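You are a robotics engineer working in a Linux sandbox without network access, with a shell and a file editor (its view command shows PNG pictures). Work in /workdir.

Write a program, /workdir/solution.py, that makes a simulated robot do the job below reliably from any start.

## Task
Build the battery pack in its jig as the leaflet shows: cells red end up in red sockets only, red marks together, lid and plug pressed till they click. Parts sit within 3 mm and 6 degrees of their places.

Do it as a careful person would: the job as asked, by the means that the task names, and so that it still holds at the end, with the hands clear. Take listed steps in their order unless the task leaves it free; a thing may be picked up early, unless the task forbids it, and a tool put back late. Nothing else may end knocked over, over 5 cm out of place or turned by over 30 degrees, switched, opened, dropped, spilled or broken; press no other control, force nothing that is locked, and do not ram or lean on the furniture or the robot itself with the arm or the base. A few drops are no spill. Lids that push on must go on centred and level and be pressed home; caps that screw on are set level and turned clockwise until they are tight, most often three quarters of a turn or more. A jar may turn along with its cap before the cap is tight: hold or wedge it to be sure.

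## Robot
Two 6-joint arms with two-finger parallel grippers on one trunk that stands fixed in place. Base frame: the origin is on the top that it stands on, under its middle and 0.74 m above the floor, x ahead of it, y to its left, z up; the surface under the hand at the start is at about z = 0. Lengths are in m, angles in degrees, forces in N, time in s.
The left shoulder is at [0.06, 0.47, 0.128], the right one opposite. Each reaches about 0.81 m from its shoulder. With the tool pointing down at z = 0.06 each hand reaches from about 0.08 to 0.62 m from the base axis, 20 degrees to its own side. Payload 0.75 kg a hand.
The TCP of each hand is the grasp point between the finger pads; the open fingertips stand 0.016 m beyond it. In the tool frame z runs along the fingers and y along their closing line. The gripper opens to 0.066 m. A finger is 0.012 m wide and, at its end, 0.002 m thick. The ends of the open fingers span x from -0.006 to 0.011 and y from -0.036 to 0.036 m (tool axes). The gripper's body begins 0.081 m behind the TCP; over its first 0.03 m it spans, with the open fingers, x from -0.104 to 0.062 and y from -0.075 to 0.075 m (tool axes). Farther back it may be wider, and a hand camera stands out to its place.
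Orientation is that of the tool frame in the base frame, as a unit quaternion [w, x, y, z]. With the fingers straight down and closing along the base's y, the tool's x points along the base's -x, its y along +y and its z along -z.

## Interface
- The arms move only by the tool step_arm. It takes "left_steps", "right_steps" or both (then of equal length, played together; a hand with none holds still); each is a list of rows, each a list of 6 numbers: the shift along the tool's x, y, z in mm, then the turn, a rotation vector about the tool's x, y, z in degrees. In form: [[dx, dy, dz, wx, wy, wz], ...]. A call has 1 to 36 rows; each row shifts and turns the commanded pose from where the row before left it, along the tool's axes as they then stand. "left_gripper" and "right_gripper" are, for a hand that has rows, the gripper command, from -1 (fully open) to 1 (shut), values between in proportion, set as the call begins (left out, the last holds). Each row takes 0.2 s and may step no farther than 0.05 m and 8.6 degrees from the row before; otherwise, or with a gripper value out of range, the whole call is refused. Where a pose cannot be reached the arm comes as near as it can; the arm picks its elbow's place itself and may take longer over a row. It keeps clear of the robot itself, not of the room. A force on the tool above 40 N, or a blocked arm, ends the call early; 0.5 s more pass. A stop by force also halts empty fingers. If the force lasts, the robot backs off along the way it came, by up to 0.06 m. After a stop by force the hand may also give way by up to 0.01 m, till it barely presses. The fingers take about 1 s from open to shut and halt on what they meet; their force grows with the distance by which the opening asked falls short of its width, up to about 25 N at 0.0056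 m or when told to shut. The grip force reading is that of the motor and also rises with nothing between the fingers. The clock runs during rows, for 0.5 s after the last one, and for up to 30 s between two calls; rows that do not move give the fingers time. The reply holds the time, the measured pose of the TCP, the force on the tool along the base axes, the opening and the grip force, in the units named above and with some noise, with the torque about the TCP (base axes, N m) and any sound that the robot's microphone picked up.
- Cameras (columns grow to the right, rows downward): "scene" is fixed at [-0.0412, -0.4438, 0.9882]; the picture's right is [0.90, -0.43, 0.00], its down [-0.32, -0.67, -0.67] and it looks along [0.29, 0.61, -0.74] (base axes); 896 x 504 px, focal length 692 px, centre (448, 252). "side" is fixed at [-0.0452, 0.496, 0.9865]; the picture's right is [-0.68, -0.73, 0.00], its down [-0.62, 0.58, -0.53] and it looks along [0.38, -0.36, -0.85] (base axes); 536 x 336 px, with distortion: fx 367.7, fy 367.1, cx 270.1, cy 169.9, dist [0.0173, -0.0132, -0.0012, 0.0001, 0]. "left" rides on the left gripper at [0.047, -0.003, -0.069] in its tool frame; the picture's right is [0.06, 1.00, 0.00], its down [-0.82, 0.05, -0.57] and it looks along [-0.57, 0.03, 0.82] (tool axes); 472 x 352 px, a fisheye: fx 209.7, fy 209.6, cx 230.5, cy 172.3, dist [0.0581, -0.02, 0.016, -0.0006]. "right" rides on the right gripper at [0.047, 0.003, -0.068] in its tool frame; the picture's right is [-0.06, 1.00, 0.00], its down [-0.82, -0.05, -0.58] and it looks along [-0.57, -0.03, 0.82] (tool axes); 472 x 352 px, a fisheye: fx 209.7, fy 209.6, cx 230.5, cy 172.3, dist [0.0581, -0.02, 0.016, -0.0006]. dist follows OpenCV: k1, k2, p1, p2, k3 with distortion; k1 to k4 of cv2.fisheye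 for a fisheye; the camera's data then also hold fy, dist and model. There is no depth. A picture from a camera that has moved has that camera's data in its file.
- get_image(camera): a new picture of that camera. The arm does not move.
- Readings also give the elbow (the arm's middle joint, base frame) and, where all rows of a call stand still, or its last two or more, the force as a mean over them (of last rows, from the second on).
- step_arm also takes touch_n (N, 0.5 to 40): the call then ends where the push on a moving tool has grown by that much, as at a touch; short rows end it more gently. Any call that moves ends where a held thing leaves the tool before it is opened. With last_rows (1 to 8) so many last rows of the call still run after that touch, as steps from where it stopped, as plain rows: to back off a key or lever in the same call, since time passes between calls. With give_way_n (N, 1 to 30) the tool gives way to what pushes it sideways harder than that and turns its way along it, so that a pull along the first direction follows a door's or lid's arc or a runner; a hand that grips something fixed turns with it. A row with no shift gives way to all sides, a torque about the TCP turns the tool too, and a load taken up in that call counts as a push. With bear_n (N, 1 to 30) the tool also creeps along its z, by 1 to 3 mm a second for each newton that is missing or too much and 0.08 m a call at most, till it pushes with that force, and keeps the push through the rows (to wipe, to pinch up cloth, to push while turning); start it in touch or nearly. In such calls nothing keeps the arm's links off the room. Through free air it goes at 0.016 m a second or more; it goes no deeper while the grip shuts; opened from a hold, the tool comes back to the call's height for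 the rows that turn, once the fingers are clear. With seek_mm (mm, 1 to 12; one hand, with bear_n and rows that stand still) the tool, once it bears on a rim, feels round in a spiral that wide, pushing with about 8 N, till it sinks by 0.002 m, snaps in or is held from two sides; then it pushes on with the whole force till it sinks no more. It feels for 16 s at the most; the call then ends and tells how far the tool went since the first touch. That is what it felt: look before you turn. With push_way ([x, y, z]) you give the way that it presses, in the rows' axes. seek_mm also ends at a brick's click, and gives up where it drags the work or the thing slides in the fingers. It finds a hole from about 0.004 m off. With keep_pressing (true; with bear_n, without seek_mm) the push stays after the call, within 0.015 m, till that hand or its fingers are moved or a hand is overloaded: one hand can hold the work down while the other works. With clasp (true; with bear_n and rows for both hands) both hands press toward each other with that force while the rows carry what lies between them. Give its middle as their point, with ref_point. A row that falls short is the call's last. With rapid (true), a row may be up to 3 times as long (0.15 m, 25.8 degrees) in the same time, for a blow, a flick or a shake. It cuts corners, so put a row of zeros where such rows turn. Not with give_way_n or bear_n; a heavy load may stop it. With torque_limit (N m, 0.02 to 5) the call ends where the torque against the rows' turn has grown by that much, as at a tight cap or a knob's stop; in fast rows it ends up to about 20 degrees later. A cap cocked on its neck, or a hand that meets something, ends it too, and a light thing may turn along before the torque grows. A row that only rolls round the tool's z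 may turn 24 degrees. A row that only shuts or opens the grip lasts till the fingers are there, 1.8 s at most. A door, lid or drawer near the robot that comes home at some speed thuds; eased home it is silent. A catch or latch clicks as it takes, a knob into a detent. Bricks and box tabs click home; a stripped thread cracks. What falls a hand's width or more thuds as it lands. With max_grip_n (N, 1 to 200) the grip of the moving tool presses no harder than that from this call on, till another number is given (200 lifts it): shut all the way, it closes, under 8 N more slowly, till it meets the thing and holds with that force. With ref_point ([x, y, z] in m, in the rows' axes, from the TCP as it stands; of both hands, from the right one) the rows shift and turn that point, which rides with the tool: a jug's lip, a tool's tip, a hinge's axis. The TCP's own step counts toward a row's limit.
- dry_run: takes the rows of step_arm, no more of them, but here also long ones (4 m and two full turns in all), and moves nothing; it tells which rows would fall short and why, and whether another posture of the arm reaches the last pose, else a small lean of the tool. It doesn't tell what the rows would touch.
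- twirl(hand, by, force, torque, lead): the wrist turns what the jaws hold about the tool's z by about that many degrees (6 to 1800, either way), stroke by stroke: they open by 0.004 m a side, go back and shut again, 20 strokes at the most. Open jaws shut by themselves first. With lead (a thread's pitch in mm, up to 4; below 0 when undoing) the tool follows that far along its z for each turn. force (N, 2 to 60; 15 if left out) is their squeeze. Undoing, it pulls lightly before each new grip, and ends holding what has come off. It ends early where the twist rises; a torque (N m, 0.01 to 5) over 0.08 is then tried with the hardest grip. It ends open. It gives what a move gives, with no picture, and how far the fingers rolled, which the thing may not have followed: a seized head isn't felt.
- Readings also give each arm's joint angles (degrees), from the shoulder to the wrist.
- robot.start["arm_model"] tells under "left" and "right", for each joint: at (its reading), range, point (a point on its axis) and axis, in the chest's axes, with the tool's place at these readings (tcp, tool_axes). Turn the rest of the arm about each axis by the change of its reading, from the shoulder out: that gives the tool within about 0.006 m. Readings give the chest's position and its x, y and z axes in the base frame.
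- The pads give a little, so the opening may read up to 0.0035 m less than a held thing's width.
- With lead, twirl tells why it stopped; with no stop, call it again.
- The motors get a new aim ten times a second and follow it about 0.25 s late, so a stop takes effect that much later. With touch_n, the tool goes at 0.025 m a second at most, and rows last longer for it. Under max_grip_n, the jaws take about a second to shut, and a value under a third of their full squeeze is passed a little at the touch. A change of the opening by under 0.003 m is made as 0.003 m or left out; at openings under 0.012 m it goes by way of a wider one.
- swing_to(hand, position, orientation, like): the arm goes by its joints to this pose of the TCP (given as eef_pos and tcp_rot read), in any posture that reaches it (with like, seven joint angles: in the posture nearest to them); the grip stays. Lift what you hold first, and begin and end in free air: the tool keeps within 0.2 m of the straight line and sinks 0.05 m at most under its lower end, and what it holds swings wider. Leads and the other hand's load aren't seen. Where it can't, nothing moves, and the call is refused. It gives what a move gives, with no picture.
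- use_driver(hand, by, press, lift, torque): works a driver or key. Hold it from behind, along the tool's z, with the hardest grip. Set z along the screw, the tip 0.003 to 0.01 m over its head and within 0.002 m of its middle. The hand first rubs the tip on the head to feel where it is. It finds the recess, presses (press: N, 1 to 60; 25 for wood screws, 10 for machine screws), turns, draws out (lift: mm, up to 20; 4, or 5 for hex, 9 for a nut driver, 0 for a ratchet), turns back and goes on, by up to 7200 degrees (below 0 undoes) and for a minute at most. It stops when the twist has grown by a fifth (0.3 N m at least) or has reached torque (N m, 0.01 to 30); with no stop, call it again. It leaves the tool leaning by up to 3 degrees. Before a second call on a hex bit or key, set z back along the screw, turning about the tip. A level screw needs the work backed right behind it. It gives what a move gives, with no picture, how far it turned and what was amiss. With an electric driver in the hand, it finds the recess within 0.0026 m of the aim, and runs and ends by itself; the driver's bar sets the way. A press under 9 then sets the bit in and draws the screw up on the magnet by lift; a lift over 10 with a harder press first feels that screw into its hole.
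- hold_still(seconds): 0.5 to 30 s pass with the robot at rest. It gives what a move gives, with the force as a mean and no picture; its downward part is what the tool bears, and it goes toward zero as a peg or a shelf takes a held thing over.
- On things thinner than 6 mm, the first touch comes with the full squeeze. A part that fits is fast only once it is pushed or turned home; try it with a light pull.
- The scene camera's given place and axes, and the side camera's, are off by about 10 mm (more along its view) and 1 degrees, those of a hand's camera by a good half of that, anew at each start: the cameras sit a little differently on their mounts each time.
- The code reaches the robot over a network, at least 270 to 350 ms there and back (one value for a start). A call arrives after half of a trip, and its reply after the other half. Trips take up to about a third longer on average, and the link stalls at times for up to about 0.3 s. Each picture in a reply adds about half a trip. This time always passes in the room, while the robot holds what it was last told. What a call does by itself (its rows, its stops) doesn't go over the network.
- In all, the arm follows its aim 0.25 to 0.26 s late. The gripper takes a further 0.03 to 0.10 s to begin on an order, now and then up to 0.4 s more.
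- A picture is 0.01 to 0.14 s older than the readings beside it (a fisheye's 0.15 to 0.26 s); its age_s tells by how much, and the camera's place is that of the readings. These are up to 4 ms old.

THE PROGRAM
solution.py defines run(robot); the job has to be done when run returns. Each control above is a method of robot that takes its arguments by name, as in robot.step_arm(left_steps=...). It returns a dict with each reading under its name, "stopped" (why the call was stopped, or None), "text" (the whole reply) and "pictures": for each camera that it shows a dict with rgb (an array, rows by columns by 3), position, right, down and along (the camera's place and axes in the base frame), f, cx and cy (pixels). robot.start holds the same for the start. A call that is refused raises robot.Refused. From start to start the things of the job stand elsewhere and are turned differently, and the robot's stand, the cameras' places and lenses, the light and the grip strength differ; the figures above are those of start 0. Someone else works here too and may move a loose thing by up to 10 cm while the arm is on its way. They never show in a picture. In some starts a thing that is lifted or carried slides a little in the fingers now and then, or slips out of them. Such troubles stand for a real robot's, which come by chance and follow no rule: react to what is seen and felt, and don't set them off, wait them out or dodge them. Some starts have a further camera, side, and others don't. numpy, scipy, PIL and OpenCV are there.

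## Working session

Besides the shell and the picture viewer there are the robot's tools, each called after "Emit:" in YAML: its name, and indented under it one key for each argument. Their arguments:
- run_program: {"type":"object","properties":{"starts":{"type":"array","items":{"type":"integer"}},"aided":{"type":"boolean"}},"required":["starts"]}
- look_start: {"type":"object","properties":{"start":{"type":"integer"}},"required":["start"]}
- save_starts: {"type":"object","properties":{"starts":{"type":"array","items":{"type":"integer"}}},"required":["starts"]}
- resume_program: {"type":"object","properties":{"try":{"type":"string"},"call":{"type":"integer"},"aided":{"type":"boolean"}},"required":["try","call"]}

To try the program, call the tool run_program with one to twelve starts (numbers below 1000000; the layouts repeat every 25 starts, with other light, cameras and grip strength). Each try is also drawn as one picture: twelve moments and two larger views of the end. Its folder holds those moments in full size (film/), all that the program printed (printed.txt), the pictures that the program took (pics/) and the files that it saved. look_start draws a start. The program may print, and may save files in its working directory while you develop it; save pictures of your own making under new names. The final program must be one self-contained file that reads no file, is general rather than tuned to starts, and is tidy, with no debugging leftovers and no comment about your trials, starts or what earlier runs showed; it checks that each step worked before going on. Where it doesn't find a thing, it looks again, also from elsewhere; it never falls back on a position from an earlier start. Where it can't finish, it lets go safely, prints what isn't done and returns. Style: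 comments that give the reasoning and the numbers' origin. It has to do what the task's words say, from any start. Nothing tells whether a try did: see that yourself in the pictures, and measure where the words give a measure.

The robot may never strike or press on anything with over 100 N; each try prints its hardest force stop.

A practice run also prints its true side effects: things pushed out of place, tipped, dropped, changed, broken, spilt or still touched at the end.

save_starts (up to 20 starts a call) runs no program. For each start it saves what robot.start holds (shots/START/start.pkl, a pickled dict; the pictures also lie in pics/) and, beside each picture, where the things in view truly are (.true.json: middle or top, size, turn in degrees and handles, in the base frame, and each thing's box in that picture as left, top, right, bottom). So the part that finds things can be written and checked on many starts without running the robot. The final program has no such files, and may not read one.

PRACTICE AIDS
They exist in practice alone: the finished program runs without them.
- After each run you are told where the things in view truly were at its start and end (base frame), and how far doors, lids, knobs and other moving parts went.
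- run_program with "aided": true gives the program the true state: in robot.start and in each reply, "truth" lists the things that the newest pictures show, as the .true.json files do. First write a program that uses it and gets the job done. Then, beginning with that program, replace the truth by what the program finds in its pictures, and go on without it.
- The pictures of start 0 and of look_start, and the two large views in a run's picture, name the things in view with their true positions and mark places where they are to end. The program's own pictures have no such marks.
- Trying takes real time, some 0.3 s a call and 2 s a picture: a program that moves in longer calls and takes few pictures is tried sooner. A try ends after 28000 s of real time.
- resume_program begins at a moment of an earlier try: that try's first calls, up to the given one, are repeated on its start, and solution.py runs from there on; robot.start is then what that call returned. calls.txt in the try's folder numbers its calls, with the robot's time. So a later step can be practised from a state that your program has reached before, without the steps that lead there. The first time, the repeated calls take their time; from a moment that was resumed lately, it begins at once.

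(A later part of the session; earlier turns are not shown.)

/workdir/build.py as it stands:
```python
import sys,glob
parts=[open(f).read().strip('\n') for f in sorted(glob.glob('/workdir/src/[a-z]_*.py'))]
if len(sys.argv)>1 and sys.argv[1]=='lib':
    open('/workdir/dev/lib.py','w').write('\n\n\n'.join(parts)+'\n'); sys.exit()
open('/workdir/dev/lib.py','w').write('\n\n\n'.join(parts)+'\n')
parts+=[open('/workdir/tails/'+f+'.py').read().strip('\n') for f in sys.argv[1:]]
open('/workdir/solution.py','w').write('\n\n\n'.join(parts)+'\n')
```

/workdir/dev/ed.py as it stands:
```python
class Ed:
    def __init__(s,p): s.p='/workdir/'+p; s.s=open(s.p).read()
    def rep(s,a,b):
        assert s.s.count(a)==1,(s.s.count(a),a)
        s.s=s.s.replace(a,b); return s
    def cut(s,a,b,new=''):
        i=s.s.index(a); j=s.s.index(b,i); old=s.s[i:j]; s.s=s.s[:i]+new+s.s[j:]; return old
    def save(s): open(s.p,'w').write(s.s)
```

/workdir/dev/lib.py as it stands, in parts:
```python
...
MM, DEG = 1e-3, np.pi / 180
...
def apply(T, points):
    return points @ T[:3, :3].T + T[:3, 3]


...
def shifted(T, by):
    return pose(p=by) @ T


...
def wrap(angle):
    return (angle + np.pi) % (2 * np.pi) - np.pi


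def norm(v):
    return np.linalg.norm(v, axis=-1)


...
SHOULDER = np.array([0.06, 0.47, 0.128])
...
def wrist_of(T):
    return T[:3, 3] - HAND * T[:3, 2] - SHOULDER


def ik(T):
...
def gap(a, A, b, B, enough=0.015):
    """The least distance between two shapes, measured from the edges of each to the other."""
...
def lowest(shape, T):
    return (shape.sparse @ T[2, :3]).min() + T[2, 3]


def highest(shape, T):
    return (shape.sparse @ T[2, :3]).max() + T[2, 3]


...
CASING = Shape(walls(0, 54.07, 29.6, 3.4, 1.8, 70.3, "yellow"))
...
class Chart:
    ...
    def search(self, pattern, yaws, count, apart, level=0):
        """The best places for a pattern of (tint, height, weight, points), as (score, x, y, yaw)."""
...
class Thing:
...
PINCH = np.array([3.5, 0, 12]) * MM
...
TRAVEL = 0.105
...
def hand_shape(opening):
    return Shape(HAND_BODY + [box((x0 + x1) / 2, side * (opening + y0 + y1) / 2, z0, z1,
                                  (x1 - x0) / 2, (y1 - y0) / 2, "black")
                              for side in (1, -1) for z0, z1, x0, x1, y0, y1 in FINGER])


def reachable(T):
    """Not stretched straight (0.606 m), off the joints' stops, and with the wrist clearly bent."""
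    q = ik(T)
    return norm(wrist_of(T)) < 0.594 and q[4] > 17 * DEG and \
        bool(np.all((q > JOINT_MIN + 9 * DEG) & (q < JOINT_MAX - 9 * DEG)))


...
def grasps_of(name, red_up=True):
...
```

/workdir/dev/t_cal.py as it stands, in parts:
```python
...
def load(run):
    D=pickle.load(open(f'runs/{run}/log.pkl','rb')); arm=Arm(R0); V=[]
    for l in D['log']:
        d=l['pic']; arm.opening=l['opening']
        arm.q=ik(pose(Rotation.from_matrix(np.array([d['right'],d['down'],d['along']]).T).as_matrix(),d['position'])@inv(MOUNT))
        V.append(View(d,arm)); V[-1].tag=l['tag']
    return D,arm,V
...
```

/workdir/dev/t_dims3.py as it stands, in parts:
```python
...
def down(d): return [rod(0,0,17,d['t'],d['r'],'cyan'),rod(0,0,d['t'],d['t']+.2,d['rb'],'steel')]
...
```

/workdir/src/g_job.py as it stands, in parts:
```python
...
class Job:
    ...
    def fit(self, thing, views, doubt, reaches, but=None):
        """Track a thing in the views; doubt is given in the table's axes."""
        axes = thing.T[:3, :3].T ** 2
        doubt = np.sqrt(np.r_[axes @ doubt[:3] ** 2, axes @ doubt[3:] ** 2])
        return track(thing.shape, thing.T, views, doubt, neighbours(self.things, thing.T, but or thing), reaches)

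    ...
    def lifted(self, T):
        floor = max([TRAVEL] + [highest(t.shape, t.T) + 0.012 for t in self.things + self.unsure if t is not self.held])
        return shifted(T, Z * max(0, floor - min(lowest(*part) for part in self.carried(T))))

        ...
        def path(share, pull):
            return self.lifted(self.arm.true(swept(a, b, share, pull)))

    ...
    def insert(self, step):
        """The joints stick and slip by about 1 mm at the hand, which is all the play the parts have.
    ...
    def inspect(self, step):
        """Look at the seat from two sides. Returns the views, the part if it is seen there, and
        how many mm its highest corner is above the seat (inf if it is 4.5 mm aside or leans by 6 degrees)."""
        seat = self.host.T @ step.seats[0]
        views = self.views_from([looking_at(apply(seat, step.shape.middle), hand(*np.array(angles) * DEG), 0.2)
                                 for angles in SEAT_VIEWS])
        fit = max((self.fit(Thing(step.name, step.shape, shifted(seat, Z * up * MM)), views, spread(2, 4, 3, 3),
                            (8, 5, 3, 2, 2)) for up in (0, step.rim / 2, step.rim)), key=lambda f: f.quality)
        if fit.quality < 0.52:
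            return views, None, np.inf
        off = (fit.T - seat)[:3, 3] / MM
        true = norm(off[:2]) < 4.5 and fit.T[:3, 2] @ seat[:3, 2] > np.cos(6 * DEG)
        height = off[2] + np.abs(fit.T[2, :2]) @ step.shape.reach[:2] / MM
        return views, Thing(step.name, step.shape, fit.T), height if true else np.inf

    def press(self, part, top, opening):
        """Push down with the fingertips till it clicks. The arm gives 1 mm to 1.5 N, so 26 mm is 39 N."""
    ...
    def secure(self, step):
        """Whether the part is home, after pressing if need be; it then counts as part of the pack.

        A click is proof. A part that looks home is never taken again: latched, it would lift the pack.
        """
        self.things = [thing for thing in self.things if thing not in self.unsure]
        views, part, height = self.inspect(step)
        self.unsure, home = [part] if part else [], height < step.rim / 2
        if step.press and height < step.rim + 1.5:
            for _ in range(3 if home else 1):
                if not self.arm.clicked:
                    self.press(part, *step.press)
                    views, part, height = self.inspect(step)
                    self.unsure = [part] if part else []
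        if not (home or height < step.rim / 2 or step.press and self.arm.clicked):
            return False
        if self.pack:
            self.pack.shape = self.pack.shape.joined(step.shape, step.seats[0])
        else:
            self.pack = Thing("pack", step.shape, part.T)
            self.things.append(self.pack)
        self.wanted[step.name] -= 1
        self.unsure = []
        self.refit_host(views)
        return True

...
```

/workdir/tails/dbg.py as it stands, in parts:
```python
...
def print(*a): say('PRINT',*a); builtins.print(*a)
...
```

```bash
cd /workdir && awk '/^STEP cell 6/,/^STEP lid/' runs/024_start43/log.txt | grep "fit pack\|INSPECT\|PRINT\|STEP\|SLID\|call" | cut -c1-160 | head -60; python - <<'EOF'
import pickle
L=pickle.load(open('/workdir/runs/024_start43/log.pkl','rb'))
for i,p in enumerate(L['pics']):
    if 100<=i<=200 and p['truth']:
        b=[t for t in p['truth'] if t['name']=='pack base']
        if b: print(i,p['t'],b[0]['centre'],b[0]['tilt'],end=' | ')
EOF
```

```text
STEP cell 6 t 726.7
 SLID cell +12s [ 1.9  0.1  1.7 -0.2 -1.3  0.3] pic 125
   fit pack pic125 q0.76 n76 [ 0.3 -0.  -0.  -0.   0.  -0.1] at [360.6 217.4   8. ]
   fit pack pic126 q0.58 n597 [-0.3 -0.1 -0.1 -0.  -0.  -0.2] at [360.3 217.3   7.9]
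   fit pack pic127 q0.53 n572 [ 0.3 -0.6 -0.  -0.   0.   0.1] at [360.7 216.8   8. ]
 INSPECT True 4.2 [0.4 0.3 3.9] pic 130
   fit pack pic130 q0.67 n1148 [ 0.   0.2  0.1 -0.   0.   0.7] at [360.7 217.    8.1]
STEP casing t 846.7
 SLID casing +12s [-0.3  0.1  9.7 -0.2  1.5  0.2] pic 143
   fit pack pic143 q0.10 n570 [-0.6  0.7  0.   0.  -0.   0.6] at [360.1 217.7   8. ]
   fit pack pic144 q0.36 n536 [-1.9 -0.5  0.   0.   0.  -0.5] at [358.8 216.5   8. ]
   fit pack pic145 q0.37 n530 [-1.5 -0.9  0.   0.   0.   0.2] at [359.2 216.1   8. ]
   fit pack pic146 q0.38 n554 [-1.2 -0.8  0.   0.   0.   0.4] at [359.5 216.2   8. ]
   fit pack pic147 q0.35 n563 [-1.1 -0.9  0.   0.   0.   0.2] at [359.5 216.1   8. ]
   fit pack pic148 q0.37 n561 [-1.1 -0.9  0.   0.   0.   0. ] at [359.6 216.2   8. ]
   fit pack pic149 q0.38 n543 [-1.4 -0.9  0.   0.   0.   0.3] at [359.3 216.1   8. ]
   fit pack pic150 q0.39 n531 [-1.4 -0.9  0.   0.   0.   0.2] at [359.3 216.1   8. ]
   fit pack pic151 q0.37 n556 [-1.4 -1.   0.   0.   0.   0.3] at [359.2 216.    8. ]
   fit pack pic152 q0.38 n551 [-1.4 -0.8  0.   0.   0.   0.3] at [359.2 216.2   8. ]
PRINT casing: the casing did not go in
 INSPECT False inf None pic 155
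   fit pack pic168 q0.33 n573 [-1.3 -0.9  0.   0.   0.   0.1] at [359.4 216.2   8. ]
   fit pack pic169 q0.36 n577 [-1.4 -1.   0.   0.   0.   0.1] at [359.2 216.    8. ]
   fit pack pic170 q0.32 n583 [-1.2 -1.2  0.   0.   0.   0.1] at [359.5 215.9   8. ]
 SLID casing +79s [ 0.5  0.1  3.7  0.2  0.2 -0.2] pic 171
   fit pack pic171 q0.34 n563 [-1.4 -0.8  0.   0.   0.   0. ] at [359.3 216.2   8. ]
   fit pack pic172 q0.38 n554 [-1.5 -0.9  0.   0.   0.  -0. ] at [359.2 216.1   8. ]
   fit pack pic173 q0.38 n556 [-1.4 -1.1  0.   0.   0.   0.1] at [359.2 215.9   8. ]
   fit pack pic174 q0.35 n565 [-2.1 -1.   0.   0.  -0.  -0. ] at [358.6 216.    8. ]
   fit pack pic175 q0.34 n565 [-2.  -0.9  0.   0.  -0.  -0. ] at [358.7 216.2   8. ]
   fit pack pic176 q0.36 n540 [-2.  -1.1  0.   0.  -0.  -0.1] at [358.7 216.    8. ]
   fit pack pic177 q0.32 n692 [-1.4 -1.5  0.   0.  -0.  -0.5] at [359.3 215.5   8. ]
  call t1422.2 {'bear_n': 9, 'seek_mm': 4} stopped in row 3 (left hand): it sank and bears again, or is held from two sides; the commanded pose is now th ['the 
 INSPECT True 1.5 [-0.6 -1.5  1. ] pic 180
   fit pack pic180 q0.75 n1736 [-0.3 -1.1  0.2 -0.   0.  -0.2] at [360.4 215.9   8.2]
STEP lid t 1432.5
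100 583.6 [0.36, 0.215, 0.051] 0 | 101 586.4 [0.36, 0.215, 0.051] 0 | 102 594.8 [0.36, 0.215, 0.051] 0 | 103 596.8 [0.36, 0.215, 0.051] 0 | 104 609.9 [0.36, 0.215, 0.051] 0 | 105 615.4 [0.36, 0.215, 0.051] 0 | 106 632.8 [0.36, 0.215, 0.051] 0 | 107 641.6 [0.36, 0.215, 0.051] 0 | 108 650.6 [0.36, 0.215, 0.051] 0 | 109 654.9 [0.36, 0.215, 0.051] 0 | 110 660.5 [0.36, 0.215, 0.051] 0 | 111 663.2 [0.36, 0.215, 0.051] 0 | 112 677.3 [0.36, 0.215, 0.051] 0 | 113 687.9 [0.36, 0.215, 0.051] 0 | 114 704.1 [0.36, 0.215, 0.051] 0 | 115 713.0 [0.36, 0.215, 0.051] 0 | 116 722.4 [0.36, 0.215, 0.051] 0 | 117 726.7 [0.36, 0.215, 0.051] 0 | 118 730.4 [0.36, 0.215, 0.051] 0 | 119 733.1 [0.36, 0.215, 0.051] 0 | 120 745.9 [0.36, 0.215, 0.051] 0 | 121 750.7 [0.36, 0.215, 0.051] 0 | 122 769.3 [0.36, 0.215, 0.051] 0 | 123 772.1 [0.36, 0.215, 0.051] 0 | 124 787.7 [0.36, 0.215, 0.051] 0 | 125 797.6 [0.36, 0.215, 0.051] 0 | 126 814.1 [0.36, 0.215, 0.051] 0 | 127 823.3 [0.36, 0.215, 0.051] 0 | 128 832.4 [0.36, 0.215, 0.051] 0 | 129 842.4 [0.36, 0.215, 0.051] 0 | 130 846.7 [0.36, 0.215, 0.051] 0 | 131 850.8 [0.36, 0.215, 0.051] 0 | 132 853.5 [0.36, 0.215, 0.051] 0 | 133 856.2 [0.36, 0.215, 0.051] 0 | 134 859.2 [0.36, 0.215, 0.051] 0 | 135 861.9 [0.36, 0.215, 0.051] 0 | 136 864.9 [0.36, 0.215, 0.051] 0 | 137 867.8 [0.36, 0.215, 0.051] 0 | 138 870.5 [0.36, 0.215, 0.051] 0 | 139 873.4 [0.36, 0.215, 0.051] 0 | 140 881.8 [0.36, 0.215, 0.051] 0 | 141 883.7 [0.36, 0.215, 0.051] 0 | 142 895.7 [0.36, 0.215, 0.051] 0 | 143 904.8 [0.349, 0.214, 0.059] 21 | 144 921.4 [0.362, 0.215, 0.055] 8 | 145 946.3 [0.363, 0.215, 0.055] 8 | 146 966.6 [0.363, 0.215, 0.055] 8 | 147 989.1 [0.363, 0.215, 0.055] 8 | 148 1013.0 [0.363, 0.215, 0.055] 8 | 149 1033.3 [0.363, 0.214, 0.055] 8 | 150 1056.5 [0.363, 0.214, 0.055] 8 | 151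 1076.4 [0.363, 0.214, 0.055] 8 | 152 1096.7 [0.363, 0.215, 0.055] 8 | 153 1121.0 [0.363, 0.215, 0.055] 8 | 154 1138.1 [0.363, 0.215, 0.055] 8 | 155 1142.4 [0.363, 0.215, 0.055] 8 | 156 1146.5 [0.363, 0.215, 0.055] 8 | 157 1149.2 [0.363, 0.215, 0.055] 8 | 158 1152.0 [0.363, 0.215, 0.055] 8 | 159 1155.1 [0.363, 0.215, 0.055] 8 | 160 1157.8 [0.363, 0.215, 0.055] 8 | 161 1160.7 [0.363, 0.215, 0.055] 8 | 162 1163.6 [0.363, 0.215, 0.055] 8 | 163 1166.3 [0.363, 0.215, 0.055] 8 | 164 1169.0 [0.363, 0.215, 0.055] 8 | 165 1175.7 [0.363, 0.215, 0.055] 8 | 166 1177.7 [0.363, 0.215, 0.055] 8 | 167 1190.8 [0.363, 0.215, 0.055] 8 | 168 1196.1 [0.363, 0.215, 0.055] 8 | 169 1217.2 [0.363, 0.215, 0.055] 8 | 170 1242.5 [0.363, 0.215, 0.055] 8 | 171 1267.5 [0.363, 0.215, 0.055] 8 | 172 1289.1 [0.363, 0.214, 0.055] 8 | 173 1313.8 [0.363, 0.215, 0.055] 8 | 174 1335.0 [0.362, 0.215, 0.055] 8 | 175 1357.8 [0.362, 0.215, 0.055] 8 | 176 1379.7 [0.362, 0.215, 0.055] 8 | 177 1398.8 [0.362, 0.215, 0.055] 8 | 178 1422.2 [0.36, 0.215, 0.051] 0 | 179 1428.0 [0.36, 0.215, 0.051] 0 | 180 1432.5 [0.36, 0.215, 0.051] 0 | 181 1437.0 [0.36, 0.215, 0.051] 0 | 182 1439.7 [0.36, 0.215, 0.051] 0 | 183 1442.4 [0.36, 0.215, 0.051] 0 | 184 1445.5 [0.36, 0.215, 0.051] 0 | 185 1448.2 [0.36, 0.215, 0.051] 0 | 186 1451.1 [0.36, 0.215, 0.051] 0 | 187 1454.0 [0.36, 0.215, 0.051] 0 | 188 1456.7 [0.36, 0.215, 0.051] 0 | 189 1459.4 [0.36, 0.215, 0.051] 0 | 190 1465.2 [0.36, 0.215, 0.051] 0 | 191 1468.0 [0.36, 0.215, 0.051] 0 | 192 1484.9 [0.36, 0.215, 0.051] 0 | 193 1490.3 [0.36, 0.215, 0.051] 0 | 194 1497.9 [0.36, 0.215, 0.051] 0 | 195 1505.8 [0.36, 0.214, 0.051] 0 | 196 1513.3 [0.36, 0.215, 0.051] 0 | 197 1517.6 [0.36, 0.215, 0.051] 0 | 198 1534.1 [0.36, 0.214, 0.051] 0 | 199 1538.4 [0.36, 0.214, 0.051] 0 | 200 1542.8 [0.36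, 0.214, 0.051] 0 | 
```

```bash
cd /workdir && cat > /tmp/e3.py <<'EOF'
import sys; sys.path.insert(0,'/workdir/dev')
from ed import Ed
e=Ed('src/g_job.py')
e.rep('''        floor = max([TRAVEL] + [highest(t.shape, t.T) + 0.012 for t in self.things + self.unsure if t is not self.held])
''','''        """The pose raised above everything: by 12 mm, and by 14 more with a load, which may slide down."""
        margin = 0.026 if self.held else 0.012
        floor = max([TRAVEL] + [highest(t.shape, t.T) + margin for t in self.things + self.unsure if t is not self.held])
''')
e.rep('''        if fit.quality < 0.52:
            return views, None, np.inf
        off = (fit.T - seat)[:3, 3] / MM
''','''        off = (fit.T - seat)[:3, 3] / MM
        if fit.quality < 0.52 or off[2] < -4:  # an empty socket looks much like a plug that is too deep
            return views, None, np.inf
''')
e.rep('''        self.unsure, home = [part] if part else [], height < step.rim / 2
        if step.press and height < step.rim + 1.5:
            for _ in range(3 if home else 1):
                if not self.arm.clicked:
                    self.press(part, *step.press)
                    views, part, height = self.inspect(step)
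                    self.unsure = [part] if part else []
        if not (home or height < step.rim / 2 or step.press and self.arm.clicked):
''','''        self.unsure, home = [part] if part else [], height < step.rim / 2
        for _ in range(3 if home else 1):
            if step.press and height < step.rim + 1.5 and not self.arm.clicked:
                self.press(part, *step.press)
                views, part, height = self.inspect(step)
                self.unsure = [part] if part else []
        if not (home and part or height < step.rim / 2 or step.press and self.arm.clicked):
''')
e.save()
EOF
python /tmp/e3.py; echo "FORCE={'base':(-.2,.9),'casing':(-.2,.9),'lid':(-.2,.9)}" > tails/f2.py; python build.py dbg f2 drop; grep -h "SLID" runs/02[0-4]*/log.txt | awk '{print $2, $0}' | python -c "
import sys,re,collections
d=collections.defaultdict(list)
for l in sys.stdin:
    v=[float(x) for x in re.search(r'\[(.*?)\]',l).group(1).split()]
    d[l.split()[0]].append(round((v[0]**2+v[2]**2)**.5))
for k in d: print(k,sorted(d[k]))
"
```

```text
plug [0, 1, 1, 1, 1, 1, 1, 1, 1, 1, 1, 1, 1, 1, 1, 1, 2, 2, 2, 2, 3, 3, 3, 3, 3, 3, 3, 4, 4, 4, 4, 4, 4, 4, 5, 5]
cell [0, 0, 0, 0, 0, 0, 0, 0, 0, 0, 0, 0, 0, 0, 0, 0, 0, 0, 0, 0, 0, 0, 0, 0, 1, 1, 1, 1, 1, 1, 1, 1, 1, 1, 1, 1, 1, 1, 1, 1, 1, 1, 1, 1, 1, 1, 1, 1, 1, 1, 1, 1, 1, 1, 1, 1, 1, 1, 1, 1, 1, 1, 1, 1, 1, 2, 2, 2, 2, 2, 2, 2, 2, 2, 2, 2, 2, 2, 2, 2, 2, 2, 2, 2, 2, 3, 3, 3, 3, 3, 3, 3, 3, 3, 3, 3, 3, 3, 3, 3, 3, 3, 3, 3, 3, 3, 3, 3, 3, 3, 3, 3, 3, 3, 4, 4, 4, 4, 4, 4, 4, 4, 4, 4, 5, 5, 5, 5, 5, 6, 6, 6]
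casing [1, 1, 1, 3, 3, 4, 4, 5, 10]
lid [1, 3, 3, 6, 6]
base [0, 5]
```

Emit:
run_program:
  starts: [40,42,44,46,48,49]
  aided: true

```text
start 40: the program ran to its end; ended at 1012 s after 631 calls; force stops 0; side effects: none; picture: runs/025_start40/film.png
truly, at the start (base frame, m): pack base middle [0.199, 0.189, 0.043], turned 2.0 degrees; pack cell middle [0.227, 0.272, 0.035], turned -152.0 degrees; pack cell middle [0.298, 0.414, 0.04], turned -90.0 degrees; pack cell middle [0.388, 0.503, 0.035], turned 122.0 degrees; pack cell middle [0.35, 0.366, 0.04], turned -90.0 degrees; pack cell middle [0.499, 0.271, 0.035], turned -112.0 degrees; pack cell middle [0.402, 0.414, 0.04], turned -90.0 degrees; pack casing middle [0.482, -0.044, 0.035], turned -36.0 degrees; contact lid middle [0.327, 0.005, 0.01], turned -87.0 degrees; safety plug middle [0.523, 0.389, 0.011], turned 97.0 degrees; cell stand middle [0.35, 0.39, 0.011], turned -90.0 degrees; motor arm middle [0.387, -0.273, 0.018], turned -89.0 degrees; motor arm middle [0.458, -0.273, 0.018], turned -86.0 degrees; motor arm middle [0.315, -0.273, 0.018], turned -93.0 degrees; plug stand middle [0.493, 0.393, 0.007], turned -61.0 degrees; leaflet middle [0.679, -0.505, 0.133], turned -90.0 degrees
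truly, at the end (base frame, m): pack base middle [0.359, 0.215, 0.051], turned -90.0 degrees; pack cell middle [0.372, 0.214, 0.051], turned -104.0 degrees; pack cell middle [0.347, 0.215, 0.051], turned -122.0 degrees; pack cell middle [0.347, 0.239, 0.051], turned 33.0 degrees; pack cell middle [0.371, 0.239, 0.051], turned -122.0 degrees; pack cell middle [0.347, 0.189, 0.051], turned -155.0 degrees; pack cell middle [0.371, 0.19, 0.051], turned -61.0 degrees; pack casing middle [0.486, 0.194, 0.03], turned -76.0 degrees; contact lid middle [0.327, 0.005, 0.01], turned -87.0 degrees; safety plug middle [0.523, 0.389, 0.011], turned 97.0 degrees; speed controller middle [0.275, -0.14, 0.005], turned -82.0 degrees; flight controller middle [0.355, -0.14, 0.005], turned -104.0 degrees; motor arm middle [0.387, -0.273, 0.018], turned -89.0 degrees; motor arm middle [0.458, -0.273, 0.018], turned -86.0 degrees; motor arm middle [0.315, -0.273, 0.018], turned -93.0 degrees; flight camera middle [0.425, -0.141, 0.013], turned -78.0 degrees
base: the held thing left the tool
base: it is not in its seat
casing: the held thing left the tool
casing: the casing lies where the hand can't get at it
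casing: the casing lies where the hand can't get at it
casing: the casing lies where the hand can't get at it
casing: the casing lies where the hand can't get at it
casing: the casing lies where the hand can't get at it
casing: the casing lies where the hand can't get at it
casing: the casing lies where the hand can't get at it
Stopped: gave up on the casing.
Not done: casing, lid, plug, pack in the jig.

start 42: the program ran to its end; ended at 1205 s after 756 calls; force stops 0; side effects: none; picture: runs/025_start42/film.png
truly, at the start (base frame, m): pack base middle [0.181, 0.173, 0.043], turned -29.0 degrees; pack cell middle [0.185, 0.303, 0.035], turned -42.0 degrees; pack cell middle [0.302, 0.407, 0.04], turned -97.0 degrees; pack cell middle [0.329, 0.49, 0.035], turned -34.0 degrees; pack cell middle [0.348, 0.353, 0.04], turned -97.0 degrees; pack cell middle [0.499, 0.098, 0.035], turned -99.0 degrees; pack cell middle [0.405, 0.395, 0.04], turned -97.0 degrees; pack casing middle [0.206, 0.003, 0.035], turned -100.0 degrees; contact lid middle [0.396, 0.018, 0.01], turned 61.0 degrees; safety plug middle [0.481, 0.288, 0.007], turned -116.0 degrees; motor arm middle [0.387, -0.273, 0.018], turned -89.0 degrees; motor arm middle [0.458, -0.273, 0.018], turned -86.0 degrees; motor arm middle [0.315, -0.273, 0.018], turned -93.0 degrees; leaflet middle [0.679, -0.505, 0.133], turned -90.0 degrees; motor arm middle [0.252, -0.273, 0.018], turned -88.0 degrees; cell stand middle [0.351, 0.377, 0.011], turned -97.0 degrees
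truly, at the end (base frame, m): pack base middle [0.361, 0.214, 0.051], turned -90.0 degrees; pack cell middle [0.348, 0.239, 0.051], turned -73.0 degrees; pack cell middle [0.348, 0.215, 0.051], turned -123.0 degrees; pack cell middle [0.372, 0.215, 0.051], turned -32.0 degrees; pack cell middle [0.373, 0.189, 0.051], turned 146.0 degrees; pack cell middle [0.348, 0.19, 0.051], turned 47.0 degrees; pack cell middle [0.373, 0.24, 0.051], turned -124.0 degrees; pack casing middle [0.36, 0.214, 0.051], turned -90.0 degrees; contact lid middle [0.361, 0.214, 0.098], turned -90.0 degrees; safety plug middle [0.361, 0.226, 0.114], turned 90.0 degrees; cell stand middle [0.351, 0.377, 0.011], turned -97.0 degrees; motor arm middle [0.387, -0.273, 0.018], turned -89.0 degrees; motor arm middle [0.458, -0.273, 0.018], turned -86.0 degrees; plug stand middle [0.485, 0.375, 0.007], turned -90.0 degrees; motor arm middle [0.315, -0.273, 0.018], turned -93.0 degrees; leaflet middle [0.679, -0.505, 0.133], turned -90.0 degrees
base: the held thing left the tool
casing: the held thing left the tool
lid: the held thing left the tool
lid: the held thing left the tool
The battery pack is built.

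start 44: the program ran to its end; ended at 1182 s after 666 calls; force stops 0; side effects: cp cell2 on the floor; picture: runs/025_start44/film.png
truly, at the start (base frame, m): pack base middle [0.142, 0.039, 0.043], turned 100.0 degrees; pack cell middle [0.202, 0.299, 0.035], turned -177.0 degrees; pack cell middle [0.284, 0.412, 0.04], turned -80.0 degrees; pack cell middle [0.473, 0.504, 0.035], turned -121.0 degrees; pack cell middle [0.343, 0.374, 0.04], turned -80.0 degrees; pack cell middle [0.395, 0.384, 0.04], turned -80.0 degrees; pack cell middle [0.386, 0.431, 0.04], turned -80.0 degrees; pack casing middle [0.237, 0.099, 0.035], turned -98.0 degrees; contact lid middle [0.383, 0.013, 0.01], turned 77.0 degrees; safety plug middle [0.469, 0.432, 0.007], turned -109.0 degrees; cell stand middle [0.339, 0.398, 0.011], turned -80.0 degrees; motor arm middle [0.387, -0.273, 0.018], turned -89.0 degrees; plug stand middle [0.485, 0.375, 0.007], turned -90.0 degrees; motor arm middle [0.458, -0.273, 0.018], turned -86.0 degrees; motor arm middle [0.315, -0.273, 0.018], turned -93.0 degrees; leaflet middle [0.679, -0.505, 0.133], turned -90.0 degrees
truly, at the end (base frame, m): pack base middle [0.36, 0.215, 0.051], turned -90.0 degrees; pack cell middle [0.372, 0.215, 0.051], turned -131.0 degrees; pack cell middle [0.348, 0.215, 0.051], turned -108.0 degrees; pack cell middle [0.534, 0.933, -0.729], turned -11.0 degrees; pack cell middle [0.372, 0.239, 0.051], turned -108.0 degrees; pack cell middle [0.348, 0.239, 0.051], turned -143.0 degrees; pack cell middle [0.348, 0.19, 0.051], turned -41.0 degrees; pack casing middle [0.237, 0.099, 0.035], turned -98.0 degrees; contact lid middle [0.383, 0.013, 0.01], turned 77.0 degrees; safety plug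 middle [0.469, 0.432, 0.007], turned -109.0 degrees; speed controller middle [0.275, -0.14, 0.005], turned -82.0 degrees; flight controller middle [0.355, -0.14, 0.005], turned -104.0 degrees; motor arm middle [0.387, -0.273, 0.018], turned -89.0 degrees; motor arm middle [0.458, -0.273, 0.018], turned -86.0 degrees; motor arm middle [0.315, -0.273, 0.018], turned -93.0 degrees; flight camera middle [0.425, -0.141, 0.013], turned -78.0 degrees
base: the held thing left the tool
cell 2: the held thing left the tool
cell 6: no cell is to be seen
cell 6: no cell is to be seen
cell 6: no cell is to be seen
cell 6: no cell is to be seen
cell 6: no cell is to be seen
cell 6: no cell is to be seen
cell 6: no cell is to be seen
cell 6: no cell is to be seen
Stopped: gave up on the cell 6.
Not done: cell 6, casing, lid, plug, pack in the jig.

start 46: the program ran to its end; ended at 1078 s after 669 calls; force stops 0; side effects: none; picture: runs/025_start46/film.png
truly, at the start (base frame, m): pack base middle [0.478, 0.08, 0.043], turned 162.0 degrees; pack cell middle [0.206, 0.159, 0.035], turned 147.0 degrees; pack cell middle [0.298, 0.414, 0.04], turned -90.0 degrees; pack cell middle [0.215, 0.419, 0.035], turned -104.0 degrees; pack cell middle [0.35, 0.366, 0.04], turned -90.0 degrees; pack cell middle [0.443, 0.346, 0.035], turned -35.0 degrees; pack cell middle [0.402, 0.414, 0.04], turned -90.0 degrees; pack casing middle [0.222, 0.257, 0.035], turned 128.0 degrees; contact lid middle [0.358, -0.001, 0.01], turned -83.0 degrees; safety plug middle [0.499, 0.481, 0.007], turned 101.0 degrees; cell stand middle [0.35, 0.39, 0.011], turned -90.0 degrees; motor arm middle [0.387, -0.273, 0.018], turned -89.0 degrees; motor arm middle [0.458, -0.273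, 0.018], turned -86.0 degrees; motor arm middle [0.315, -0.273, 0.018], turned -93.0 degrees; plug stand middle [0.485, 0.375, 0.007], turned -90.0 degrees; leaflet middle [0.679, -0.505, 0.133], turned -90.0 degrees
truly, at the end (base frame, m): pack base middle [0.36, 0.215, 0.051], turned -90.0 degrees; pack cell middle [0.349, 0.19, 0.051], turned 137.0 degrees; pack cell middle [0.348, 0.215, 0.051], turned -123.0 degrees; pack cell middle [0.348, 0.24, 0.051], turned -177.0 degrees; pack cell middle [0.373, 0.239, 0.051], turned -121.0 degrees; pack cell middle [0.372, 0.215, 0.051], turned -11.0 degrees; pack cell middle [0.373, 0.19, 0.051], turned -30.0 degrees; pack casing middle [0.361, 0.214, 0.051], turned 90.0 degrees; contact lid middle [0.361, 0.215, 0.098], turned -90.0 degrees; safety plug middle [0.361, 0.227, 0.114], turned 90.0 degrees; cell stand middle [0.35, 0.39, 0.011], turned -90.0 degrees; motor arm middle [0.387, -0.273, 0.018], turned -89.0 degrees; motor arm middle [0.458, -0.273, 0.018], turned -86.0 degrees; plug stand middle [0.485, 0.375, 0.007], turned -90.0 degrees; motor arm middle [0.315, -0.273, 0.018], turned -93.0 degrees; leaflet middle [0.679, -0.505, 0.133], turned -90.0 degrees
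base: the held thing left the tool
casing: the held thing left the tool
lid: the held thing left the tool
The battery pack is built.

start 48: the program ran to its end; ended at 926 s after 565 calls; force stops 0; side effects: none; picture: runs/025_start48/film.png
truly, at the start (base frame, m): pack base middle [0.205, 0.159, 0.043], turned -62.0 degrees; pack cell middle [0.207, 0.36, 0.035], turned 152.0 degrees; pack cell middle [0.295, 0.411, 0.04], turned -90.0 degrees; pack cell middle [0.227, 0.406, 0.035], turned -116.0 degrees; pack cell middle [0.347, 0.363, 0.04], turned -90.0 degrees; pack cell middle [0.438, 0.375, 0.035], turned -95.0 degrees; pack cell middle [0.399, 0.411, 0.04], turned -90.0 degrees; pack casing middle [0.272, -0.012, 0.035], turned 114.0 degrees; contact lid middle [0.437, 0.04, 0.01], turned -110.0 degrees; safety plug middle [0.508, 0.308, 0.007], turned -145.0 degrees; speed controller middle [0.275, -0.14, 0.005], turned -82.0 degrees; flight controller middle [0.355, -0.14, 0.005], turned -104.0 degrees; flight camera middle [0.425, -0.141, 0.013], turned -78.0 degrees; cell stand middle [0.347, 0.387, 0.011], turned -90.0 degrees; click-in battery middle [0.515, -0.17, 0.015], turned -95.0 degrees; motor arm middle [0.315, -0.273, 0.018], turned -93.0 degrees
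truly, at the end (base frame, m): pack base middle [0.36, 0.215, 0.051], turned -90.0 degrees; pack cell middle [0.348, 0.24, 0.051], turned 138.0 degrees; pack cell middle [0.348, 0.215, 0.051], turned -123.0 degrees; pack cell middle [0.348, 0.19, 0.051], turned -176.0 degrees; pack cell middle [0.372, 0.19, 0.051], turned -33.0 degrees; pack cell middle [0.372, 0.215, 0.051], turned -78.0 degrees; pack cell middle [0.373, 0.24, 0.051], turned -123.0 degrees; pack casing middle [0.331, 0.059, 0.03], turned 151.0 degrees; contact lid middle [0.437, 0.04, 0.01], turned -110.0 degrees; safety plug middle [0.508, 0.308, 0.007], turned -145.0 degrees; speed controller middle [0.275, -0.14, 0.005], turned -82.0 degrees; flight controller middle [0.355, -0.14, 0.005], turned -104.0 degrees; motor arm middle [0.315, -0.273, 0.018], turned -93.0 degrees; motor arm middle [0.252, -0.273, 0.018], turned -88.0 degrees; motor arm middle [0.387, -0.273, 0.018], turned -89.0 degrees; flight camera middle [0.425, -0.141, 0.013], turned -78.0 degrees
base: the held thing left the tool
casing: the held thing left the tool
casing: the casing lies where the hand can't get at it
casing: the casing lies where the hand can't get at it
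casing: the casing lies where the hand can't get at it
casing: the casing lies where the hand can't get at it
casing: the casing lies where the hand can't get at it
casing: the casing lies where the hand can't get at it
casing: the casing lies where the hand can't get at it
Stopped: gave up on the casing.
Not done: casing, lid, plug, pack in the jig.

start 49: the program ran to its end; ended at 1000 s after 624 calls; force stops 0; side effects: none; picture: runs/025_start49/film.png
truly, at the start (base frame, m): pack base middle [0.142, 0.211, 0.043], turned 10.0 degrees; pack cell middle [0.243, 0.243, 0.035], turned -171.0 degrees; pack cell middle [0.233, 0.419, 0.04], turned -82.0 degrees; pack cell middle [0.284, 0.426, 0.04], turned -82.0 degrees; pack cell middle [0.291, 0.378, 0.04], turned -82.0 degrees; pack cell middle [0.496, 0.283, 0.035], turned -45.0 degrees; pack cell middle [0.336, 0.433, 0.04], turned -82.0 degrees; pack casing middle [0.474, 0.049, 0.035], turned 63.0 degrees; contact lid middle [0.27, 0.033, 0.01], turned -104.0 degrees; safety plug middle [0.472, 0.412, 0.011], turned 119.0 degrees; cell stand middle [0.287, 0.402, 0.011], turned -82.0 degrees; motor arm middle [0.387, -0.273, 0.018], turned -89.0 degrees; motor arm middle [0.458, -0.273, 0.018], turned -86.0 degrees; motor arm middle [0.315, -0.273, 0.018], turned -93.0 degrees; plug stand middle [0.456, 0.437, 0.007], turned -62.0 degrees; leaflet middle [0.679, -0.505, 0.133], turned -90.0 degrees
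truly, at the end (base frame, m): pack base middle [0.36, 0.215, 0.051], turned -90.0 degrees; pack cell middle [0.348, 0.241, 0.051], turned 146.0 degrees; pack cell middle [0.348, 0.215, 0.051], turned -113.0 degrees; pack cell middle [0.348, 0.19, 0.051], turned -110.0 degrees; pack cell middle [0.372, 0.191, 0.051], turned -10.0 degrees; pack cell middle [0.373, 0.216, 0.051], turned -13.0 degrees; pack cell middle [0.372, 0.24, 0.051], turned -114.0 degrees; pack casing middle [0.443, 0.104, 0.03], turned 60.0 degrees; contact lid middle [0.27, 0.033, 0.01], turned -104.0 degrees; safety plug middle [0.416, 0.389, 0.007], turned 121.0 degrees; speed controller middle [0.275, -0.14, 0.005], turned -82.0 degrees; motor arm middle [0.387, -0.273, 0.018], turned -89.0 degrees; flight controller middle [0.355, -0.14, 0.005], turned -104.0 degrees; motor arm middle [0.458, -0.273, 0.018], turned -86.0 degrees; motor arm middle [0.315, -0.273, 0.018], turned -93.0 degrees; flight camera middle [0.425, -0.141, 0.013], turned -78.0 degrees
base: the held thing left the tool
casing: the held thing left the tool
casing: the casing lies where the hand can't get at it
casing: the casing lies where the hand can't get at it
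casing: the casing lies where the hand can't get at it
casing: the casing lies where the hand can't get at it
casing: the casing lies where the hand can't get at it
casing: the casing lies where the hand can't get at it
casing: the casing lies where the hand can't get at it
Stopped: gave up on the casing.
Not done: casing, lid, plug, pack in the jig.
```

```bash
cd /workdir && python dev/summ.py 025 | cut -c1-500; grep -h "DROP" runs/025_start44/log.txt; cat dev/t_fall.py | head -30; cat > dev/t_cas.py <<'EOF'
from t_job import *
import pickle
for s in (40,48,49):
    L=pickle.load(open(f'/workdir/runs/025_start{s}/log.pkl','rb'))
    T=[t for n,t in L['things'] if n=='casing'][0]
    th=Thing('casing',CASING,T); r=(th.middle-SHOULDER)[:2]
    print(s,(th.middle*1e3).round(),'r',round(norm(r),3),'top dir vs radial',round(wrap(np.arctan2(T[1,2],T[0,2])-np.arctan2(r[1],r[0]))/DEG))
    for g in grasps_of('casing'):
        U=T@g.T
        if g.width<5 and lowest(hand_shape(g.opening),U)>0 and gap(hand_shape(g.opening),U,CASING,T)>1.5*MM and U[2,2]<-.6:
            print('  tilt',round(np.arccos(-U[2,2])/DEG),(ik(U)/DEG).round(),round(norm(wrist_of(U)),3),reachable(U),reachable(shifted(U,Z*TRAVEL))) if abs(apply(g.T,PINCH)[1])<.001 else 0
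EOF
python dev/t_cas.py
```

```text
start40 FAILED base:1[DROP forced0.60]!!<it is not in its seat> casing:0(Fca){thud'] o}[DROP forced0.56]![odd pack casing [0.486, 0.194, 0.03] tilt 90]<the casing lies where the hand can'>xN<gave up on the casing.><casing, lid, plug, pack in the jig.> t 1011.9 cpu 61
start42 BUILT base:1[DROP forced0.65]! c5:1~+40s casing:1[DROP forced0.28]! lid:1[DROP forced0.74]![odd contact lid [0.436, 0.121, 0.015] tilt 9](Fli)[DROP +6s [rise, travel]]![odd contact lid [0.449, 0.129, 0.014] tilt 8](Fli) plug:1s(Fpl) pack in the jig:0 t 1205.3 cpu 54
start44 FAILED base:1s(Fba){thud'] o}[DROP forced-0.07]! c2:1[DROP +3s [pick]]{thud'] o}![MISSED pack cell [0.534, 0.933, -0.729] tilt 90] c4:1~+31s c5:4(Fce)~+37s~+90s c6:0<no cell is to be seen>![MISSED pack cell [0.534, 0.933, -0.729] tilt 90]<no cell is to be seen>xN<gave up on the cell 6.><cell 6, casing, lid, plug, pack in > t 1182.0 cpu 100
start46 BUILT base:1{thud'] o}[DROP forced0.80]! c5:1~+2s~+33s casing:1{thud'] o}[DROP forced-0.12]! lid:1{thud'] o}[DROP forced0.10]! plug:1s(Fpl)~+2s~+20s! pack in the jig:0 t 1078.2 cpu 47
start48 FAILED base:1{thud'] o}[DROP forced0.23]! c5:1~+34s casing:0{thud'] o}[DROP forced0.46]![odd pack casing [0.331, 0.059, 0.03] tilt 90]<the casing lies where the hand can'>xN<gave up on the casing.><casing, lid, plug, pack in the jig.> t 925.4 cpu 57
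start49 FAILED pre:0(Fpl)~+2s base:1{thud'] o}[DROP forced0.20]! c5:1~+36s casing:0(Fca)[DROP forced0.45]![odd pack casing [0.443, 0.104, 0.03] tilt 90]<the casing lies where the hand can'>xN<gave up on the casing.><casing, lid, plug, pack in the jig.> t 999.7 cpu 63
 DROP base forced-0.07 at [157.9 -19.2 147.2]
 DROP cell +3s ['pick'] at [466.8 503.9  64.5]
from t_det import *
import time
D,arm,view=loadrun('020_start12'); A=aligner(D)
for last in (97,108,119):
    V=[view(i) for i in range(last-8,last+1)]
    j=Job.__new__(Job); j.table=D['table']; j.jig=Thing('jig',JIG,D['things'][0][1]); j.unsure=[]; j.fixed=[Thing("foot", ARM_FOOT, pose(p=SHOULDER * [1, 1, 0])),Thing("pole", CAMERA_POLE, pose(p=X * 0.035))]
    sh=functools.reduce(lambda s,st:s.joined(st.shape,st.seats[0]),STEPS[1:7],BASE); j.pack=Thing('pack',sh,j.jig.T@STEPS[0].seats[0])
    j.wanted=dict(WANTED,base=0,cell=0); t0=time.time(); j.survey(V); print('t',time.time()-t0)
    for t in j.things: print(t.name,t.middle*1e3)
    c=[t for t in j.things if t.name=='casing']
    if c:
        T=c[0].T; print(T.round(2)); vs=best_views(V,c[0].middle,4); print('ink',label_ink(T,vs),label_ink(T@pose(rot(Y*np.pi),Z*.072),vs))
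        if last==97:
            cv2.imwrite('/tmp/s.png',np.hstack([draw(v,[(CASING,T,[])],sc=1.5) for v in vs[:2]])[...,::-1])
            g,cost=best_grasp(c[0],grasps_of('casing'),j.obstacles(c[0])); print(g and (g.firm,g.width,(T@g.T).round(2)),cost)
            j.held,j.grasp,j.in_hand,j.origin=c[0],g,inv(g.T),T; t0=time.time(); S=j.free_spot(grasps_of('casing'),[]); print(S.round(3),time.time()-t0)
V=[view(i) for i in range(89,98)]; ch=Chart(V,D['table'],*BENCH)
print(apply(A,np.array([.121,.124,.03])))
for k in FALLEN[:2]:
    for sc,x,y,yaw in ch.search(k.pattern,k.yaws,3,.02):
        T=flat(x,y,0,yaw)@k.rest; vs=best_views(V,apply(T,k.shape.middle),4); f=track(k.shape,T,vs,k.doubt,[]); print(round(sc,2),x,y,yaw/DEG,f.quality,f.count,len(vs))
vs=best_views(V,np.array([.121,.124,.03]),3)

40 [486. 193.  31.] r 0.508 top dir vs radial 47
  tilt 49 [-25.  75.  11. -38. 129. 127.] 0.681 False False
  tilt 49 [-24.  75.  11. -37. 129. -53.] 0.685 False False
  tilt 49 [-17.  75.  11. -33. 134. 135.] 0.622 False False
  tilt 49 [-17.  75.  11. -32. 134. -45.] 0.625 False False
48 [332.  57.  31.] r 0.494 top dir vs radial 118
  tilt 51 [-34.  39.  82. -57.  68. 113.] 0.493 True True
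  tilt 51 [-33.  40.  83. -57.  67. -66.] 0.492 True True
  tilt 51 [-35.  24. 112. -64.  60. 126.] 0.389 True True
  tilt 51 [-34.  24. 112. -64.  60. -53.] 0.388 True True
49 [443.  95.  31.] r 0.536 top dir vs radial 13
  tilt 49 [-45.  75.  11. -17. 140. 158.] 0.728 False False
  tilt 49 [-45.  76.  11. -16. 140. -22.] 0.732 False False
  tilt 49 [-37.  75.  11.  -7. 142. 171.] 0.71 False False
  tilt 49 [-37.  75.  11.  -7. 142.  -9.] 0.715 False False
```

```bash
cd /workdir && python build.py dbg
```

```text
(no output)
```

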